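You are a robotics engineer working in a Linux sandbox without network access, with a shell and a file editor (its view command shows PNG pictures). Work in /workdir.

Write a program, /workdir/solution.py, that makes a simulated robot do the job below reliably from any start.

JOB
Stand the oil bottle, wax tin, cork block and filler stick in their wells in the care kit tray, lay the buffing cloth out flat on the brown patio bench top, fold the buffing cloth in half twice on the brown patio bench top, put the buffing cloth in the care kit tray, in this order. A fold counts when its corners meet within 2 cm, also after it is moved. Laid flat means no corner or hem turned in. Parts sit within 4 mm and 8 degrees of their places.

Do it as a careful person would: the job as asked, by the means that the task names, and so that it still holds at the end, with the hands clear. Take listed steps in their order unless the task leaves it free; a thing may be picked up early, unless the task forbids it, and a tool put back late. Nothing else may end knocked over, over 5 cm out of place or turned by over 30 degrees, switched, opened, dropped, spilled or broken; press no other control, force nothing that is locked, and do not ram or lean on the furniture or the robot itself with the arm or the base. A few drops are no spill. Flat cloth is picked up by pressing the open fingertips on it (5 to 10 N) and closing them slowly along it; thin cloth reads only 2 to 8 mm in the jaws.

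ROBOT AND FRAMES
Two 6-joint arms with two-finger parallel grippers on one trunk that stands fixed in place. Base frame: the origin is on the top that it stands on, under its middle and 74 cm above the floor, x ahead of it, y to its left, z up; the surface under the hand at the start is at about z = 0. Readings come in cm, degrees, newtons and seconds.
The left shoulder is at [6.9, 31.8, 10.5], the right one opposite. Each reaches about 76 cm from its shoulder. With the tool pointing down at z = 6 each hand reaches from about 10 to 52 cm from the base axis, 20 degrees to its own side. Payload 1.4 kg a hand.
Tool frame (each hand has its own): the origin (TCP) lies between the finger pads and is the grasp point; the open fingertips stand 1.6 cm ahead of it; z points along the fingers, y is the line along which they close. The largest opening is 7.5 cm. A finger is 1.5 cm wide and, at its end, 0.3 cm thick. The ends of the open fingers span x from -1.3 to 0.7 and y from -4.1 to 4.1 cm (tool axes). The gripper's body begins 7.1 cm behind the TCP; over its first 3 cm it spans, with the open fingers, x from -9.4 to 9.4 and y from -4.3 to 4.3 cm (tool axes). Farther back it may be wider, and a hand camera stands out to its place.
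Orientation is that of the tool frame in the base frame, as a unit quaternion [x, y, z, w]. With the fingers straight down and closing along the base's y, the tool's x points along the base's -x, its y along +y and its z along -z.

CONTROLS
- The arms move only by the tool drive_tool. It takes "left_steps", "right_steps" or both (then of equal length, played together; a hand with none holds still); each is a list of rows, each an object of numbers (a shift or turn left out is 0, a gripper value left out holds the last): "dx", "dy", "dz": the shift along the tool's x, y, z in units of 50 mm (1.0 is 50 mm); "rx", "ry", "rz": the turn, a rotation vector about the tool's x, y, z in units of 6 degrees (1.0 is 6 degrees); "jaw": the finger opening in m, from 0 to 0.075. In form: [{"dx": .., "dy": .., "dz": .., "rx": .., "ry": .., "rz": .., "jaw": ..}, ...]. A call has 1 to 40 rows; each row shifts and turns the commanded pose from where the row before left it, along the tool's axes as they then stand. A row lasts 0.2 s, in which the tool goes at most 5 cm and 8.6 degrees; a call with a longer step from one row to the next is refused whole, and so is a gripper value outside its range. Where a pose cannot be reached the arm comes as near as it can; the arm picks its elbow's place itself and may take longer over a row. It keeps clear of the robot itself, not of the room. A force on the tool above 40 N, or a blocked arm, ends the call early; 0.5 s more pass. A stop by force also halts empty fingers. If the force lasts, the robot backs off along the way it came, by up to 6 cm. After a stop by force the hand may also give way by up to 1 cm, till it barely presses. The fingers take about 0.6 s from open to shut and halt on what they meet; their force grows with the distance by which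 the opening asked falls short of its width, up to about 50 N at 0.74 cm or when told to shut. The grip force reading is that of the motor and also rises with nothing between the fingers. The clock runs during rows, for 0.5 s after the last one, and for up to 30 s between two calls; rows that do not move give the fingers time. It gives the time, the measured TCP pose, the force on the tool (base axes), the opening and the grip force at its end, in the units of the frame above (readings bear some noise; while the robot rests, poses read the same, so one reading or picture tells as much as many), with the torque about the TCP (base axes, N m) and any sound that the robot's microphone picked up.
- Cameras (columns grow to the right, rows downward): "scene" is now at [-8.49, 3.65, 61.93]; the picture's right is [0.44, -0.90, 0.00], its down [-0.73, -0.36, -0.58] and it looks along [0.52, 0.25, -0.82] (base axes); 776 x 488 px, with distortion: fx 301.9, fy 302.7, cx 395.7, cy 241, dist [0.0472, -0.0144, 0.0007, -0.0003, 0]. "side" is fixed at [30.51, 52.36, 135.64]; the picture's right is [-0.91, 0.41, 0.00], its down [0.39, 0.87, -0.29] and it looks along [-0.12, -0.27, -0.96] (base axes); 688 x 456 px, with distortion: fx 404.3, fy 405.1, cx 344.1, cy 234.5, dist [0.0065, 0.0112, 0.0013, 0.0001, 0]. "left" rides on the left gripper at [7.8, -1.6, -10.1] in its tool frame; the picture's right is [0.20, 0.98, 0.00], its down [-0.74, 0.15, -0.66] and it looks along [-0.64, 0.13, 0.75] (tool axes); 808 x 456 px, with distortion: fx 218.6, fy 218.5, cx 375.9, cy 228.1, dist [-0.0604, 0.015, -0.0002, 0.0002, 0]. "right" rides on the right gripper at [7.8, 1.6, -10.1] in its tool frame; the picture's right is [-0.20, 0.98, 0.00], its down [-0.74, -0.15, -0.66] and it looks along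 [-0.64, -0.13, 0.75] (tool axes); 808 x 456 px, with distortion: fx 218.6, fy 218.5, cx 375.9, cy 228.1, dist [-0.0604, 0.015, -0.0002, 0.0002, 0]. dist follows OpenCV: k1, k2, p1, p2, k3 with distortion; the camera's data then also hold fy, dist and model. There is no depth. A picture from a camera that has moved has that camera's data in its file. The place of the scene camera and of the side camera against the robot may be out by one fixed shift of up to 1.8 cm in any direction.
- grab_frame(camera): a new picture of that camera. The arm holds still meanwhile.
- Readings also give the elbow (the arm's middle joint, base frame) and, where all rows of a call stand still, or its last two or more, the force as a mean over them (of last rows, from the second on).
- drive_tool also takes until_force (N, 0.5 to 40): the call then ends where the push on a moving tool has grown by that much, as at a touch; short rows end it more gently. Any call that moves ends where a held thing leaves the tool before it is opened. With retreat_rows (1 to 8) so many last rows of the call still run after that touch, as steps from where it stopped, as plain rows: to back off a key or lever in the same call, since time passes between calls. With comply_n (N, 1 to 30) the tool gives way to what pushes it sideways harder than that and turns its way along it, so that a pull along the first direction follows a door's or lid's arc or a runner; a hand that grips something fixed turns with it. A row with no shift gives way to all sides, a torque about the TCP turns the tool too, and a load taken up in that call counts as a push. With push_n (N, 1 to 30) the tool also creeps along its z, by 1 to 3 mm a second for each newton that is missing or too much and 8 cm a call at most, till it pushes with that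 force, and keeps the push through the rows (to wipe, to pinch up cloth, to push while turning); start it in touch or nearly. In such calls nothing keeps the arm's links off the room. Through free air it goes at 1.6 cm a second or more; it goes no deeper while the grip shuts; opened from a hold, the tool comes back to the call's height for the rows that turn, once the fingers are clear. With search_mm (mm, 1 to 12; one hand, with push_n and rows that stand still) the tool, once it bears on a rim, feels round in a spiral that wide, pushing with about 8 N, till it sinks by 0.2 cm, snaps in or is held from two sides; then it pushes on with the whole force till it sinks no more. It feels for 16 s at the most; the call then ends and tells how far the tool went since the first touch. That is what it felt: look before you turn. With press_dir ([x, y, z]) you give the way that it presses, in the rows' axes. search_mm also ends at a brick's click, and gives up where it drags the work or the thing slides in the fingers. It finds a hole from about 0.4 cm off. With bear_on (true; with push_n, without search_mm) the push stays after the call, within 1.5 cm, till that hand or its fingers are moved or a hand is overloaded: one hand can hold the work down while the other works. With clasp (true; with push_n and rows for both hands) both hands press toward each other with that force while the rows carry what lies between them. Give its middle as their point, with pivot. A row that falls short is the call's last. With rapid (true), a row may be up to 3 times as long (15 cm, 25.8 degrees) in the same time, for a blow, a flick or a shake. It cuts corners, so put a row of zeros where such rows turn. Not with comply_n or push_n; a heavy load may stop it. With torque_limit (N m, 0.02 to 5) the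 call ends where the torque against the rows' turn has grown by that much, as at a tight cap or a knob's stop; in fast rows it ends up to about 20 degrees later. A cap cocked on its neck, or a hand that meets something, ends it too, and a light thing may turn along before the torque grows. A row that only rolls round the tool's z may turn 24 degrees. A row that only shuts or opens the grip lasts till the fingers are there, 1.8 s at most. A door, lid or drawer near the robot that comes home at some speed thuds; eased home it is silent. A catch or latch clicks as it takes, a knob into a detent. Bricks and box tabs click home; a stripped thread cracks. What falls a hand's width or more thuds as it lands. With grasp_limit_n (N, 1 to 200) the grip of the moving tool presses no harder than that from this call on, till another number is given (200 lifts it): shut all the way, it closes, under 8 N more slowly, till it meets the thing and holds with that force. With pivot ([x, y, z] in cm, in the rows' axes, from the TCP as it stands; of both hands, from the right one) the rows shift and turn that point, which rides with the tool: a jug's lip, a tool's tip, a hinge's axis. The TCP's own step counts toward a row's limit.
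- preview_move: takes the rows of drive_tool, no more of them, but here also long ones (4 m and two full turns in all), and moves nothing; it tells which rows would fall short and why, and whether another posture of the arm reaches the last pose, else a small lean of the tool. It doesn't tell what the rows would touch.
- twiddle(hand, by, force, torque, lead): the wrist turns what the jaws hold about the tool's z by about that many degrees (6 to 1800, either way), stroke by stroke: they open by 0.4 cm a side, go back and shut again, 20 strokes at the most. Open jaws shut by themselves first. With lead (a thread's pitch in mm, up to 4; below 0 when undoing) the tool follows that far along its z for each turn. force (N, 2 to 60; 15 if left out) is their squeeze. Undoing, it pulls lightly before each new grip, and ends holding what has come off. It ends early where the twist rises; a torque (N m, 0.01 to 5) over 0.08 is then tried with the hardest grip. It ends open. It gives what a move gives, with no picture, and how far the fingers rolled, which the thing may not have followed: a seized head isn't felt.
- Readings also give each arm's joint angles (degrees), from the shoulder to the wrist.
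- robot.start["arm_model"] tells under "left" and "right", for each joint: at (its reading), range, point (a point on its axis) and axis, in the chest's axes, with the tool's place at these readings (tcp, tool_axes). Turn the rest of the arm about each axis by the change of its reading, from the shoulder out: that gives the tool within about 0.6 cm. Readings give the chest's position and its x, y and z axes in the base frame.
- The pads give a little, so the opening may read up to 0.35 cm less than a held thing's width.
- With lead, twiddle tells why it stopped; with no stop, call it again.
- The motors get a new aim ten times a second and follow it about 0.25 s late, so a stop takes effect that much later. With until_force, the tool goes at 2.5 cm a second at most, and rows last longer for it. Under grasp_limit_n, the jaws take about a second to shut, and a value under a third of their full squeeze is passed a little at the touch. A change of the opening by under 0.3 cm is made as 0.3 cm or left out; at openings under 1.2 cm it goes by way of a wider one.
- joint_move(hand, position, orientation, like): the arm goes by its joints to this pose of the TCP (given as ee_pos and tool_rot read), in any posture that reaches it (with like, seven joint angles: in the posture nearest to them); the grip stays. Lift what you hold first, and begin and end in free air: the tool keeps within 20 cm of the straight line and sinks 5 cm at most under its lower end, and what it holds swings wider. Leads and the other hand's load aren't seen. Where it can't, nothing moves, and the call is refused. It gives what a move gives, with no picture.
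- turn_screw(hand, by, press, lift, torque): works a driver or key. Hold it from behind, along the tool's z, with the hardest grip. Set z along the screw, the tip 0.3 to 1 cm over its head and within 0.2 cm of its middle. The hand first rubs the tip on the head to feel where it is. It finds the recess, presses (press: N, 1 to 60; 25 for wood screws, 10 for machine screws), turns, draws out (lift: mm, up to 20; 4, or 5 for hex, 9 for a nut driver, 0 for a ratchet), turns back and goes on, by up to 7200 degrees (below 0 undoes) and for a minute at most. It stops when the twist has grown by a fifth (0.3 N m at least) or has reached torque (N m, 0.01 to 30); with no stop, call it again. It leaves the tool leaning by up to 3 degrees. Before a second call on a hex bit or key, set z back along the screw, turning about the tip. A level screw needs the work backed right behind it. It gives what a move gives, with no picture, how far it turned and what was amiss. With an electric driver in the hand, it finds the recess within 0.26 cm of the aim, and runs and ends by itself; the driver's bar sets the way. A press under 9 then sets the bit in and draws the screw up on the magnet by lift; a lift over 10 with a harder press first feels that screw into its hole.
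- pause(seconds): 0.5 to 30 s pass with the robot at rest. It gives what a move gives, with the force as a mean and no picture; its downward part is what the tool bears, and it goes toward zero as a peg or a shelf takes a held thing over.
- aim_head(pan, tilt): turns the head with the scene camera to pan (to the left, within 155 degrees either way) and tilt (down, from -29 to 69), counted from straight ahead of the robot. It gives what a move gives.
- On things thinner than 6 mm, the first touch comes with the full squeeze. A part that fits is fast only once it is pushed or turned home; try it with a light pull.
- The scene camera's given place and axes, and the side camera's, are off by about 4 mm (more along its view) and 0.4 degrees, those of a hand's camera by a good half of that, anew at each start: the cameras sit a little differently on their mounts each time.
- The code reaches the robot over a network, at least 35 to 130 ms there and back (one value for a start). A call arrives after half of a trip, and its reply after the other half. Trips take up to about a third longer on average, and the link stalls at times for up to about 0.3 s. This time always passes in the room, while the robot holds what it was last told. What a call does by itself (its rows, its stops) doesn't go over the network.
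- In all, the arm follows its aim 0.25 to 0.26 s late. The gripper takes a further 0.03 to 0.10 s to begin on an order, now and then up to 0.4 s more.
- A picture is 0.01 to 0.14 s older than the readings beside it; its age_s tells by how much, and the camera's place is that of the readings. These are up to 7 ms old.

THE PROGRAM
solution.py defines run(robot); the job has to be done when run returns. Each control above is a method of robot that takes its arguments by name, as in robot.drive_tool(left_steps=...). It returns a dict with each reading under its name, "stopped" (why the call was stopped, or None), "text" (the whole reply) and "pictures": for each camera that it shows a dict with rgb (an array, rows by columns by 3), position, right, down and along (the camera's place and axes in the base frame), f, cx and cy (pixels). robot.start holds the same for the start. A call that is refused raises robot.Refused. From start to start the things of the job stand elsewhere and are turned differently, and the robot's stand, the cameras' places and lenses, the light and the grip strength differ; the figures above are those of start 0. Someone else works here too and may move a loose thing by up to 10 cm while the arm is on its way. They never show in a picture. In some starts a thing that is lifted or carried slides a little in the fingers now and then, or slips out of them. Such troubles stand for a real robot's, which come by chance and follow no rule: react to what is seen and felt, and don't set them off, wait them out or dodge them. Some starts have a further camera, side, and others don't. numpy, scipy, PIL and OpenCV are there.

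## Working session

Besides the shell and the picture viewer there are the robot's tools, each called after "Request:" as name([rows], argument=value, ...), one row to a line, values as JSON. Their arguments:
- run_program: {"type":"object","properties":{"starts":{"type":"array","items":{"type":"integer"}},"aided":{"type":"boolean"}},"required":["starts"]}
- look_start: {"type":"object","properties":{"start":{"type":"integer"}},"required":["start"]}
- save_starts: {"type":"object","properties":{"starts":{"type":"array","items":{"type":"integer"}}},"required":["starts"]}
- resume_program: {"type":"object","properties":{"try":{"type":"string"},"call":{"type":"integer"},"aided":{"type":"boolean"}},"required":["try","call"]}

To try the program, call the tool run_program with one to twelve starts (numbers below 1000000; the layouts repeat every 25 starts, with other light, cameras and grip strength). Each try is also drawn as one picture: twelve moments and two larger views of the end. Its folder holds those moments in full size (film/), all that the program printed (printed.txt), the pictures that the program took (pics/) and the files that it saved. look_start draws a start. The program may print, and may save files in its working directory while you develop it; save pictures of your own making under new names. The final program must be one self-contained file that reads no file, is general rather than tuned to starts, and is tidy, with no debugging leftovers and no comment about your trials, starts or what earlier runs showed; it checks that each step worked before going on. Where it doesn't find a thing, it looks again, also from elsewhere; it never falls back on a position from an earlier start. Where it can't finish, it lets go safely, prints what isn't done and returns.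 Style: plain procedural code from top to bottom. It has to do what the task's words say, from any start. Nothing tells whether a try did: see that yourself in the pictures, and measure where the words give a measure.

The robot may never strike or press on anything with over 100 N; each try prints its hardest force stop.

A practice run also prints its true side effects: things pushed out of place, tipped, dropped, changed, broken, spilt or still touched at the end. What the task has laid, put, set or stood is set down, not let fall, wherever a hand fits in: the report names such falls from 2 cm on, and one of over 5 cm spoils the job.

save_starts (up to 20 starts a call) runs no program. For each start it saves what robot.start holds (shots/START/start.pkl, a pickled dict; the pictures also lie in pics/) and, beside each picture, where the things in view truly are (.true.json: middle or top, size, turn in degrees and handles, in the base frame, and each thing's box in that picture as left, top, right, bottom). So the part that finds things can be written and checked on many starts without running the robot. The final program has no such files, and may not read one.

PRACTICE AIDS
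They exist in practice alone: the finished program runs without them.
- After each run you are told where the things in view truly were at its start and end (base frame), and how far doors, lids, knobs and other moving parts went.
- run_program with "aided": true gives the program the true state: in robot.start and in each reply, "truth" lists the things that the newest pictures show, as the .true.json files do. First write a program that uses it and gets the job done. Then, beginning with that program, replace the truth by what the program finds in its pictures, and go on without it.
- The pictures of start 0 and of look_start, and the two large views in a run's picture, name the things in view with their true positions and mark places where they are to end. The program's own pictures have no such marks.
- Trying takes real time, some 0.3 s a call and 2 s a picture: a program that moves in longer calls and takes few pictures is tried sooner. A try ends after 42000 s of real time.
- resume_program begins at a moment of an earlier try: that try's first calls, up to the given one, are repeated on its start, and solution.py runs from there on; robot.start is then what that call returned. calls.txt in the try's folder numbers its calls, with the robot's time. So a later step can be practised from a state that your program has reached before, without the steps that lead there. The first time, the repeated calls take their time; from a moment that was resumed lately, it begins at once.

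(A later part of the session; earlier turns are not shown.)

```bash
cd /workdir/dev && cat src/00_head.py src/90_run.py src/40_motion.py; cat build.py; cat x_all.py
```

```text
"""Stock the care kit tray: stand four parts in their wells, then flatten, fold and stow the cloth.

Lengths are in cm and angles in degrees, in the robot's base frame unless said otherwise.
"""
import contextlib
import itertools
import math
import re
from types import SimpleNamespace

import cv2
import numpy as np
from scipy import ndimage
from scipy.optimize import least_squares
from scipy.spatial.transform import Rotation

HANDS = ("left", "right")
UP = np.array([0.0, 0.0, 1.0])
DOWN = np.diag([-1.0, 1.0, -1.0])

# The arms: pan, shoulder, elbow, wrist pitch, wrist side and roll.
ARM_BASE = {"left": np.array([6.0, 30.0, 10.5]), "right": np.array([6.0, -30.0, 10.5])}
SHOULDER_OUT, UPPER_ARM, WRIST_LINK = 2.0, 26.4, 7.4
FOREARM = np.array([24.5, 0.0, 6.0])
TOOL_OFFSET = np.array([4.4, 0.0, 16.63])
FINGERTIP = np.array([0.1, 0.0, 1.6])
JOINT_LOW = np.array([-148.0, -88.0, -68.0, -178.0, -88.0, -118.0])
JOINT_HIGH = np.array([148.0, 118.0, 57.0, -2.0, 88.0, 118.0])
STRETCHED = -46.0
# The room that the arms keep between their generously drawn outlines: in general, and while they work hand in hand.
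BERTH, CLOSE_BERTH = 1.2, -5.0
FRICTION_LAG = np.array([0.37, 1.12, 0.86, 0.78, 0.7, 0.74])
STIFFNESS = np.array([80.0, 80.0, 80.0, 10.0, 10.0, 10.0])
# How far out an arm may be: its joints' zeros, its base's place, and its camera's place and aim.
ERROR_SPREAD = np.array([1.5, 1.5, 2.0, 2.5, 2.5, 4.0] + [2.0] * 3 + [0.15] * 3 + [0.3] * 3)
# Tool poses from which a hand's camera sees the tray: offset from the tray, pitch, side tilt and roll.
CALIBRATION_VIEWS = {
    "left": (((0, 4, 20), 22, 0, 0), ((12, -4, 19), 27, 0, 0), ((8, 8, 19), 22, 0, -40),
             ((-2, -12, 20), 25, 0, 50), ((-6, 0, 18), 15, 20, 0)),
    "right": (((0, -14, 22), 35, 0, 0), ((-10, -14, 20), 22, 0, 0), ((-12, -8, 22), 30, 0, -40),
              ((6, -20, 20), 27, 0, 50), ((6, -24, 24), 35, 30, 40)),
}

# The tray, in its own frame: the origin is under its middle, x points to the rack with the wells.
TRAY_HALF, TRAY_HEIGHT, TRAY_FLOOR, RACK_TOP = (16.5, 12.8), 3.6, 0.6, 2.3
BAY_CENTRE, BAY_HALF = np.array([-3.93, 0.0]), (11.94, 12.17)
RACK_CENTRE, RACK_HALF = np.array([12.2, 0.0]), (3.67, 12.17)
TRAY_WALLS = (((-16.19, 0), (0.31, 12.8)), ((8.27, 0), (0.26, 12.8)), ((16.19, 0), (0.31, 12.8)),
              ((0, -12.49), (16.5, 0.31)), ((0, 12.49), (16.5, 0.31)))

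# Colours against the bench's, as logarithms (brightness when lit from above, red over green, green over blue),
# and how loosely they hold: steel mirrors what is round it.
AMBER, BROWN, BLACK = (-0.1, 0.2, 0.3, 1), (-0.1, 0.02, 0.13, 1), (-0.35, -0.25, -0.25, 1)
STEEL, YELLOW, CORK = (0.15, -0.22, -0.12, 2.2), (0.31, -0.07, 0.7, 1), (0.25, -0.03, 0.11, 1)
GREY, GREEN, ORANGE = (0.5, -0.19, -0.17, 1), (0.1, -0.3, -0.16, 1), (0.24, 0.02, 0.16, 1)
SHADE = np.array([-0.75, 0.07, 0.06])
# The parts in the order of the job. A size is a radius or two half sides; grip is how far above the foot
# the fingers end; sure is the score from which a sighting counts.
# A profile runs from the foot to the top's middle: share of the size, height, colour from there on.
PARTS = (
    SimpleNamespace(name="oil bottle", size=(1.95,), height=10.4, grip=4.0, sure=0.95, well=(2.08,), seat=np.array([12.28, -8.85]),
                    profile=((1, 0, BROWN), (1, 7.25, AMBER), (0.59, 8.55, BLACK), (0.59, 10.4, BLACK), (0, 10.4, None))),
    SimpleNamespace(name="wax tin", size=(2.7,), height=3.8, grip=2.05, sure=1.0, well=(2.83,), seat=np.array([12.28, -2.23]),
                    profile=((1, 0, STEEL), (1, 3.8, None), (0.91, 3.8, YELLOW), (0, 3.8, None))),
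    SimpleNamespace(name="cork block", size=(2.8, 1.8), height=3.8, grip=2.05, sure=1.25, well=(2.95, 1.95), seat=np.array([12.28, 5.02]),
                    profile=((1, 0, CORK), (1, 3.8, CORK), (0, 3.8, None))),
    SimpleNamespace(name="filler stick", size=(0.9,), height=6.8, grip=4.3, sure=1.05, well=(1.03,), seat=np.array([12.28, 9.84]),
                    profile=((1, 0, GREY), (1, 2.0, GREEN), (1, 4.35, ORANGE), (1, 6.8, ORANGE), (0, 6.8, None))),
)
GRIP_FORCE, GRIP_SLACK, RELEASE_SLACK = 40.0, 2.4, 1.0
CLOTH_STEPS = ("lay the cloth out flat", "fold it in half twice", "put it in the tray")
CLOTH_SIDE, FOLDED_SIDE, PINCH_OPENING, RIDGE_OPENING, ARCH_OPENING, SIDE_OPENING = 35.0, 17.5, 4.0, 4.4, 6.4, 4.5
# How much may seem to be missing at a corner that isn't turned in, from afar and from close by,
# and how far apart folded corners may seem to be.
CORNER_GAP, BLUNT_TIP, FOLD_SLACK = 1.3, 0.47, 1.9
# Where the halved cloth lies for the second fold, and how hard the fingers bear down to move more than its top layer.
STRIP_PLACE, LAYERS_FORCE, SCOOP_FORCE = np.array([42.0, -19.0]), 12.0, 6.0
# How far from the middle of its fold, towards the loose corners, the folded cloth is carried.
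FOLD_GRIP = 4.5
# How hanging cloth is brought down, in shares of the way and of the height: onto the bench, or over its edge.
SWOOP = (0, 0.11, 0.4, 0.69, 0.89, 0.99, 1), (1, 0.91, 0.74, 0.54, 0.3, 0.1, 0)
DRAG = (0, 0, 0.14, 0.55, 0.84, 1), (1, 0.33, 0.32, 0.26, 0.08, 0)
# --------------------------------------------------------------------------- the job


def do_cloth(job):
    """Lay the cloth flat, fold it twice and stow it; where that goes wrong, it is begun again from the flat cloth."""
    job.edge = bench_edge(job)
    for _ in range(8):
        job.undone = list(CLOTH_STEPS)
        shape = lay_flat(job)
        try:
            job.undone.pop(0)
            fold_again(job, fold_once(job, shape))
            job.undone.pop(0)
            return stow(job)
        except Trouble as trouble:
            job.trace("TROUBLE", trouble)
            problem = trouble
            put_cloth_down(job)
    raise Trouble(problem)


def do_parts(job, later_steps):
    """See to it that each part stands in its well."""
    job.undone = [f"stand the {part.name} in its well" for part in PARTS] + list(later_steps)
    for part in PARTS:
        stand_in_well(job, part)
        job.undone.pop(0)


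def run(robot):
    job = begin(robot)
    try:
        rise_clear(job)
        calibrate(job)
        do_parts(job, CLOTH_STEPS)
        job.on_cloth = True
        do_cloth(job)
        job.on_cloth = False
        do_parts(job, ())
    except Trouble as trouble:
        print(f"Stopped: {trouble}. Not done: {'; '.join(job.undone)}.")
        with contextlib.suppress(Trouble):
            if job.on_cloth:
                put_cloth_down(job)
            park(job)
# --------------------------------------------------------------------------- moving


class Trouble(Exception):
    """A step didn't go as planned; its text says how."""


def read_pose(reading, hand):
    return np.array(reading[hand + "_ee_pos"], float), Rotation.from_quat(reading[hand + "_tool_rot"]).as_matrix()


def note(job, reading):
    """Keep the readings of a reply."""
    job.reading = reading
    for hand, side in zip(HANDS, (-1, 1)):
        j = reading[hand + "_joint angles"]
        job.q[hand] = np.array([side * j[0], j[1], j[3] - 90, j[4] - 90, -side * (j[5] - 90), -side * j[6]])


def tool(job, hand):
    return true_pose(job, hand, job.q[hand])


def width(job, hand):
    return job.reading[hand + "_width"]


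def reachable(job, hand, pose):
    return joints_for(job, hand, pose) is not None


def row_between(a, b):
    shift, turn = a[1].T @ (b[0] - a[0]) / 5, rotvec(a[1].T @ b[1]) / 6
    return dict(zip(("dx", "dy", "dz", "rx", "ry", "rz"), np.r_[shift, turn].round(6).tolist()))


def steps_between(a, b, step, turn):
    return max(norm(b[0] - a[0]) / step, norm(rotvec(a[1].T @ b[1])) / turn)


def drive(job, rows, **options):
    """Play rows; gives why the call was stopped or fell short, and then the arms are commanded to where they are."""
    try:
        note(job, job.robot.drive_tool(**{hand + "_steps": steps for hand, steps in rows.items()}, **options))
    except job.robot.Refused as refusal:
        raise Trouble(refusal)
    problem = job.reading["stopped"] or next((line for line in job.reading["text"].splitlines() if "out of reach" in line), None)
    if problem:
        job.command.update({hand: read_pose(job.reading, hand) for hand in (HANDS if job.reading["stopped"] else rows)})
    return problem


def send(job, commands, jaws=None, **options):
    """Play equally long lists of commanded poses, splitting the steps that are too long for a row.

    jaws gives a hand's opening, or a list of openings for its steps. Cloth that shifts between the fingers
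    stops a call as a lost thing does; then the rest is played on, as it is after a row that only just falls short.
    """
    count, openings = len(next(iter(commands.values()))), {hand: np.atleast_1d(opening) for hand, opening in (jaws or {}).items()}
    poses, hands, done, stops = {hand: commands.get(hand, [job.command[hand]] * count) for hand in HANDS}, list(commands), 0, 0
    while done < count:
        rows, steps, last = {hand: [] for hand in hands}, [], dict(job.command)
        for k in range(done, count):
            pieces = 1 + int(max(steps_between(last[hand], poses[hand][k], 4.8, 8.3) for hand in hands))
            if len(steps) + pieces > 40 and steps:
                break
            steps += [k] * pieces
            for hand in hands:
                between = [blend(last[hand], poses[hand][k], piece / pieces) for piece in range(pieces + 1)]
                rows[hand] += [row_between(a, b) for a, b in zip(between, between[1:])]
                last[hand] = poses[hand][k]
                if hand in openings and (k < len(openings[hand]) or stops and k == done):
                    rows[hand][-pieces]["jaw"] = min(float(openings[hand][min(k, len(openings[hand]) - 1)]), 7.5) / 100
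        previous, job.command, done = job.command, last, steps[-1] + 1
        try:
            problem = drive(job, rows, **options)
        except Trouble:
            job.command = previous
            raise
        if problem:
            row = re.search(r"row (\d+).*(held thing left|short by [01]\.\d cm and \d\.\d degrees)", problem)
            if not row or not job.on_cloth or stops > 8:
                raise Trouble(problem)
            hands, done, stops = HANDS, steps[min(int(row[1]), len(steps)) - 1] + ("short" in row[2]), stops + 1


def give(hand, q, force):
    """How far the soft joints give way when the fingertips bear down with a force."""
    tips = [tip_of(forward(hand, q + 0.1 * step))[2] for step in np.r_[np.zeros((1, 6)), np.eye(6)]]
    return np.degrees(force * np.degrees((np.array(tips[1:]) - tips[0]) / 0.1) / 100 / STIFFNESS)


def keeps_apart(job, paths):
    """Whether the arms keep their berth along these paths, or at least come no nearer than they are."""
    least = min(job.berth, arm_gap(job, job.q) - 0.3)
    return all(arm_gap(job, {**job.q, **dict(zip(paths, step))}) > least for step in zip(*paths.values()))


def follow(job, paths, jaws=None, forces=None, **options):
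    """Take the joints through equally long paths, each command leading by the joint's friction.

    forces tells for each hand and step how hard the fingertips are to bear down.
    """
    if not keeps_apart(job, paths):
        raise Trouble("the arms would meet")
    commands = {}
    for hand, path in paths.items():
        previous, commanded = job.q[hand], inverse(hand, job.command[hand])
        lead = 0 if commanded is None else np.clip(commanded - previous, -FRICTION_LAG, FRICTION_LAG)
        commands[hand] = []
        for k, q in enumerate(path):
            aim = q - give(hand, q, forces[hand][k]) if forces else q
            moves = np.abs(aim - previous) > 0.04
            lead, previous = np.where(moves, np.sign(aim - previous) * FRICTION_LAG, lead), np.where(moves, aim, previous)
            commands[hand].append(forward(hand, aim + lead))
    send(job, commands, jaws, **options)


def learn_drift(job, hand, q, share=0.25):
    """After a free move to these joint angles, correct what the arm is believed to be commanded to."""
    wanted, reached = forward(hand, q), forward(hand, job.q[hand])
    miss = np.r_[reached[0] - wanted[0], rotvec(reached[1] @ wanted[1].T)]
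    job.command[hand] = nudge(job.command[hand], miss * max(share, 0.8 * (norm(miss[:3]) > 0.6)))
    return norm(miss[:3])


def eased(length):
    """Shares of a way of so many full steps, with shorter steps at both ends."""
    speeds = np.r_[0.35, 0.7, np.ones(max(0, math.ceil(length - 1.8))), 0.6, 0.3] if length > 1 else np.ones(2)
    return np.cumsum(speeds) / speeds.sum()


def must_reach(job, hand, pose):
    q = joints_for(job, hand, pose, -8)
    if q is None:
        raise Trouble(f"the {hand} hand can't reach {pose[0].round(1)}")
    return np.clip(q, JOINT_LOW, JOINT_HIGH)


def glide(job, routes, step=2.5, jaws=None):
    """Move the hands in straight lines through their routes' poses, in step with each other."""
    routes = {hand: [tool(job, hand), *route] for hand, route in routes.items()}
    legs = np.max([[steps_between(a, b, step, 6) + 1e-6 for a, b in zip(route, route[1:])] for route in routes.values()], axis=0)
    marks = np.interp(eased(legs.sum()) * legs.sum(), np.r_[0, np.cumsum(legs)], np.arange(len(legs) + 1))
    places = [(min(int(mark), len(legs) - 1), mark) for mark in marks]
    follow(job, {hand: [must_reach(job, hand, blend(route[leg], route[leg + 1], mark - leg)) for leg, mark in places]
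                 for hand, route in routes.items()}, jaws)


def joint_paths(job, routes, step=3.5):
    """Paths that turn each joint evenly from one pose of a route to the next, in step with each other."""
    stops = {hand: np.array([job.q[hand], *(must_reach(job, hand, pose) for pose in route)]) for hand, route in routes.items()}
    legs = 1e-6
    for hand, qs in stops.items():
        poses = [[forward(hand, q) for q in np.linspace(a, b, 5)] for a, b in zip(qs, qs[1:])]
        legs = np.maximum(legs, [4 * max(steps_between(a, b, step, 7) for a, b in zip(leg, leg[1:])) for leg in poses])
    marks = eased(legs.sum()) * legs.sum()
    return {hand: np.array([np.interp(marks, np.r_[0, np.cumsum(legs)], joint) for joint in qs.T]).T
            for hand, qs in stops.items()}


def raised(job, hand, pose, height):
    """The pose lifted till the fingertips are at least at that height; close to its foot, the arm has to go outward for that."""
    tip = tip_of(pose)
    point = round_base(hand, max(norm((tip - ARM_BASE[hand])[:2]), 0.8 * height), bearing(hand, tip), height)
    return pose if tip[2] >= height else nearest_pose(job, hand, point, pose[1], joints_for(job, hand, pose))


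def spare_room(job, hand, path, opening):
    """By how much a path clears everything beyond the berth that is wanted; that is less near its two ends."""
    poses = [true_pose(job, hand, q) for q in (job.q[hand], *path)]
    tips, room = np.array([tip_of(pose) for pose in poses]), clearance(job, hand, poses, opening)
    spare = []
    for values, wanted in ((room, 2.5), (tips[:, 2], 6.0)):
        allowed = [values[end] - 0.3 + 0.4 * np.linalg.norm(tips[:, :2] - tips[end, :2], axis=1) for end in (0, -1)]
        spare.append((values - np.minimum(wanted, np.min(allowed, axis=0))).min())
    return min(spare)


def travel(job, goals, jaws=None):
    """Take the hands to their goals through free air, going as high as it takes to clear everything."""
    options = []
    for height in (0, 8, 10.5, 13, 16, 20, 25, 30):
        paths = joint_paths(job, {hand: [raised(job, hand, pose, height * share) for pose, share in (
            (tool(job, hand), 0.5), (tool(job, hand), 1), (goal, 1), (goal, 0.5), (goal, 0))] for hand, goal in goals.items()})
        options.append((min(spare_room(job, hand, path, max(width(job, hand), (jaws or {}).get(hand, 0)))
                            for hand, path in paths.items()), paths))
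        if options[-1][0] >= 0:
            break
    spare, paths = max(options, key=lambda option: option[0])
    if spare < -1.2:
        raise Trouble("there is no free way for the hand")
    if len(goals) == 2 and not keeps_apart(job, paths):
        for hand in HANDS if keeps_apart(job, {"left": paths["left"]}) else HANDS[::-1]:
            travel(job, {hand: goals[hand]}, jaws and {hand: jaws[hand]})
        return
    follow(job, paths, jaws)
    if max(learn_drift(job, hand, path[-1]) for hand, path in paths.items()) > 3.5:
        raise Trouble("a hand didn't get to its place")


def carry(job, routes, axes=None, step=2.5):
    """Move the fingertips in straight lines through points, the tools keeping as near as they can to these axes."""
    poses = {hand: [] for hand in routes}
    for hand, route in routes.items():
        start, q = tool(job, hand), job.q[hand]
        points = np.array([tip_of(start), *route], float)
        for along in np.arange(1, 3 * len(route) + 1) / 3:
            tip = np.array([np.interp(along, np.arange(len(points)), values) for values in points.T])
            wanted = blend(start, (start[0], axes[hand]), min(1.0, along / min(2, len(route))))[1] if axes else start[1]
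            poses[hand].append(nearest_pose(job, hand, tip, wanted, q))
            q = must_reach(job, hand, poses[hand][-1])
    follow(job, joint_paths(job, poses, step))


def come_to(job, goals, step=1.5):
    """Go straight to poses nearby, let the arms settle and learn how far they fall short."""
    glide(job, {hand: [pose] for hand, pose in goals.items()}, step)
    note(job, job.robot.pause(seconds=0.5))
    for hand, pose in goals.items():
        learn_drift(job, hand, must_reach(job, hand, pose), 0.5)


def set_jaws(job, openings, **options):
    """Open or shut the fingers of still hands through these lists of openings."""
    send(job, {hand: [job.command[hand]] * len(steps) for hand, steps in openings.items()}, openings, **options)


def bearing(hand, point):
    return heading(point[:2] - ARM_BASE[hand][:2])


def round_base(hand, radius, angle, z):
    return at_height(ARM_BASE[hand][:2] + radius * direction(angle), z)


def within_reach(job, hand, pose, margin=4.0):
    """The pose, with the tool tipped outward by as little as it takes for the arm to get there."""
    axis = -rot_z(bearing(hand, pose[0]))[:, 1]
    for tip in np.arange(0, 100, 1.5):
        tipped = pose[0], rot(axis * tip) @ pose[1]
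        if joints_for(job, hand, tipped, margin) is not None:
            return tipped
    raise Trouble(f"the {hand} hand can't reach {pose[0].round(1)}")


def nearest_pose(job, hand, tip, axes, q=None):
    """The pose with the fingertips at a point whose axes come as near to these as the arm allows without going straight."""
    exact = joints_for(job, hand, tip_pose(tip, axes), 7)
    if exact is not None and exact[2] > STRETCHED:
        return tip_pose(tip, axes)
    low, high, unbounded = joint_low(tip[2] + 1.6) + 7, JOINT_HIGH - 7, inverse(hand, tip_pose(tip, axes))
    q = np.array([bearing(hand, tip), 20, -10, -60, 0, 0]) if q is None else q

    def misfit(q):
        pose = true_pose(job, hand, q)
        out = (pose[0] - pose[1] @ TOOL_OFFSET - ARM_BASE[hand])[:2] @ direction(q[0])
        return np.r_[(tip_of(pose) - tip) * 60, rotvec(pose[1] @ axes.T), 30 * max(0, 5 - out), 2 * max(0, STRETCHED - q[2])]

    fits = [least_squares(misfit, np.clip(guess, low + 0.1, high - 0.1), bounds=(low, high), max_nfev=40, ftol=1e-4)
            for guess in ([q] if unbounded is None else [q, q + wrap(unbounded - q)])]
    pose = true_pose(job, hand, min(fits, key=lambda fit: norm(fit.fun) + norm(fit.x - q) / 3).x)
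    if norm(tip_of(pose) - tip) > 0.5:
        raise Trouble(f"the {hand} hand can't reach {np.round(tip, 1)}")
    return pose


def easy_pose(job, hand, point, roll=0.0, pitch=0.0):
    """The tool at a point, tipped outward by that pitch or as much more as it takes to get there."""
    point = np.asarray(point, float)
    return within_reach(job, hand, (point, rot_z(bearing(hand, point)) @ rot_y(-pitch) @ rot_z(roll) @ DOWN))


def rest_pose(job, hand, angle=None):
    """Raised and turned outward, clear of the work and of the scene camera's view of it."""
    angle = (55 if hand == "left" else -70) if angle is None else angle
    return easy_pose(job, hand, at_height(ARM_BASE[hand][:2] + 30 * direction(angle), 24), pitch=30)


def park(job, hands=HANDS):
    away = {hand: rest_pose(job, hand) for hand in hands if norm(rest_pose(job, hand)[0] - tool(job, hand)[0]) > 3}
    if away:
        travel(job, away)
import glob,sys,ast,re
src='\n\n'.join(open(f).read().rstrip('\n')+'\n' for f in sorted(glob.glob('/workdir/dev/src/*.py')))
open('/workdir/dev/core.py','w').write(src)
def dev(n): return isinstance(n,ast.Expr) and isinstance(n.value,ast.Call) and ast.unparse(n.value.func) in('job.trace','job.hook')
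drop=set()
for n in ast.walk(ast.parse(src)):
    if dev(n) or isinstance(n,ast.If) and not n.orelse and all(map(dev,n.body)): drop|=set(range(n.lineno,n.end_lineno+1))
out=''.join(l for k,l in enumerate(src.splitlines(True),1) if k not in drop); L=out.splitlines(True)
for n in ast.walk(ast.parse(out)):
    if isinstance(n,ast.ExceptHandler) and n.name and not any(isinstance(m,ast.Name) and m.id==n.name for m in ast.walk(n)): L[n.lineno-1]=L[n.lineno-1].replace(' as '+n.name,'')
out=''.join(L); T=ast.parse(out); assert 'job.trace' not in out and 'job.hook' not in out
open('/workdir/dev/final.py','w').write(out)
if 'final' in sys.argv: open('/workdir/solution.py','w').write(out)
if 'lint' in sys.argv:
    import builtins
    loads=[n.id for n in ast.walk(T) if isinstance(n,ast.Name) and isinstance(n.ctx,ast.Load)]; top=set()
    for n in T.body:
        names=[n.name] if hasattr(n,'name') else [a.asname or a.name for a in n.names] if hasattr(n,'names') else [m.id for m in ast.walk(n) if isinstance(m,ast.Name) and isinstance(m.ctx,ast.Store)]
        top|=set(names); [print('unused',x) for x in names if x not in loads and x!='run']
    for f in T.body:
        if isinstance(f,ast.FunctionDef):
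            st={m.id for m in ast.walk(f) if isinstance(m,ast.Name) and isinstance(m.ctx,ast.Store)}|{m.arg for m in ast.walk(f) if isinstance(m,ast.arg)}|{m.name for m in ast.walk(f) if isinstance(m,(ast.FunctionDef,ast.ExceptHandler)) and m is not f and m.name}
            ld={m.id for m in ast.walk(f) if isinstance(m,ast.Name) and isinstance(m.ctx,ast.Load)}
            for x in st-ld-{'_'}: print(f.name,'unused',x)
            for x in ld-st-top-set(dir(builtins)): print(f.name,'UNDEFINED',x)
            for x in st&top: print(f.name,'shadows',x)
    print('lines',len(L),'longest',max(map(len,L)),'over 140',sum(len(l)>141 for l in L))
import sys; sys.path.insert(0,'/workdir/dev')
from dbg import *
@guarded
def run(robot,box):
    B=core.begin
    def begin(r): job=B(r); box.append(job); hooks(job); return job
    core.begin=begin; core.print=log
    S=core.stand_in_well
    def stand(job,part): S(job,part); log('DONE',part.name,job.reading['time'],robot.calls)
    core.stand_in_well=stand
    core.run(robot); log('END',box[0].reading['time'],robot.calls)
```

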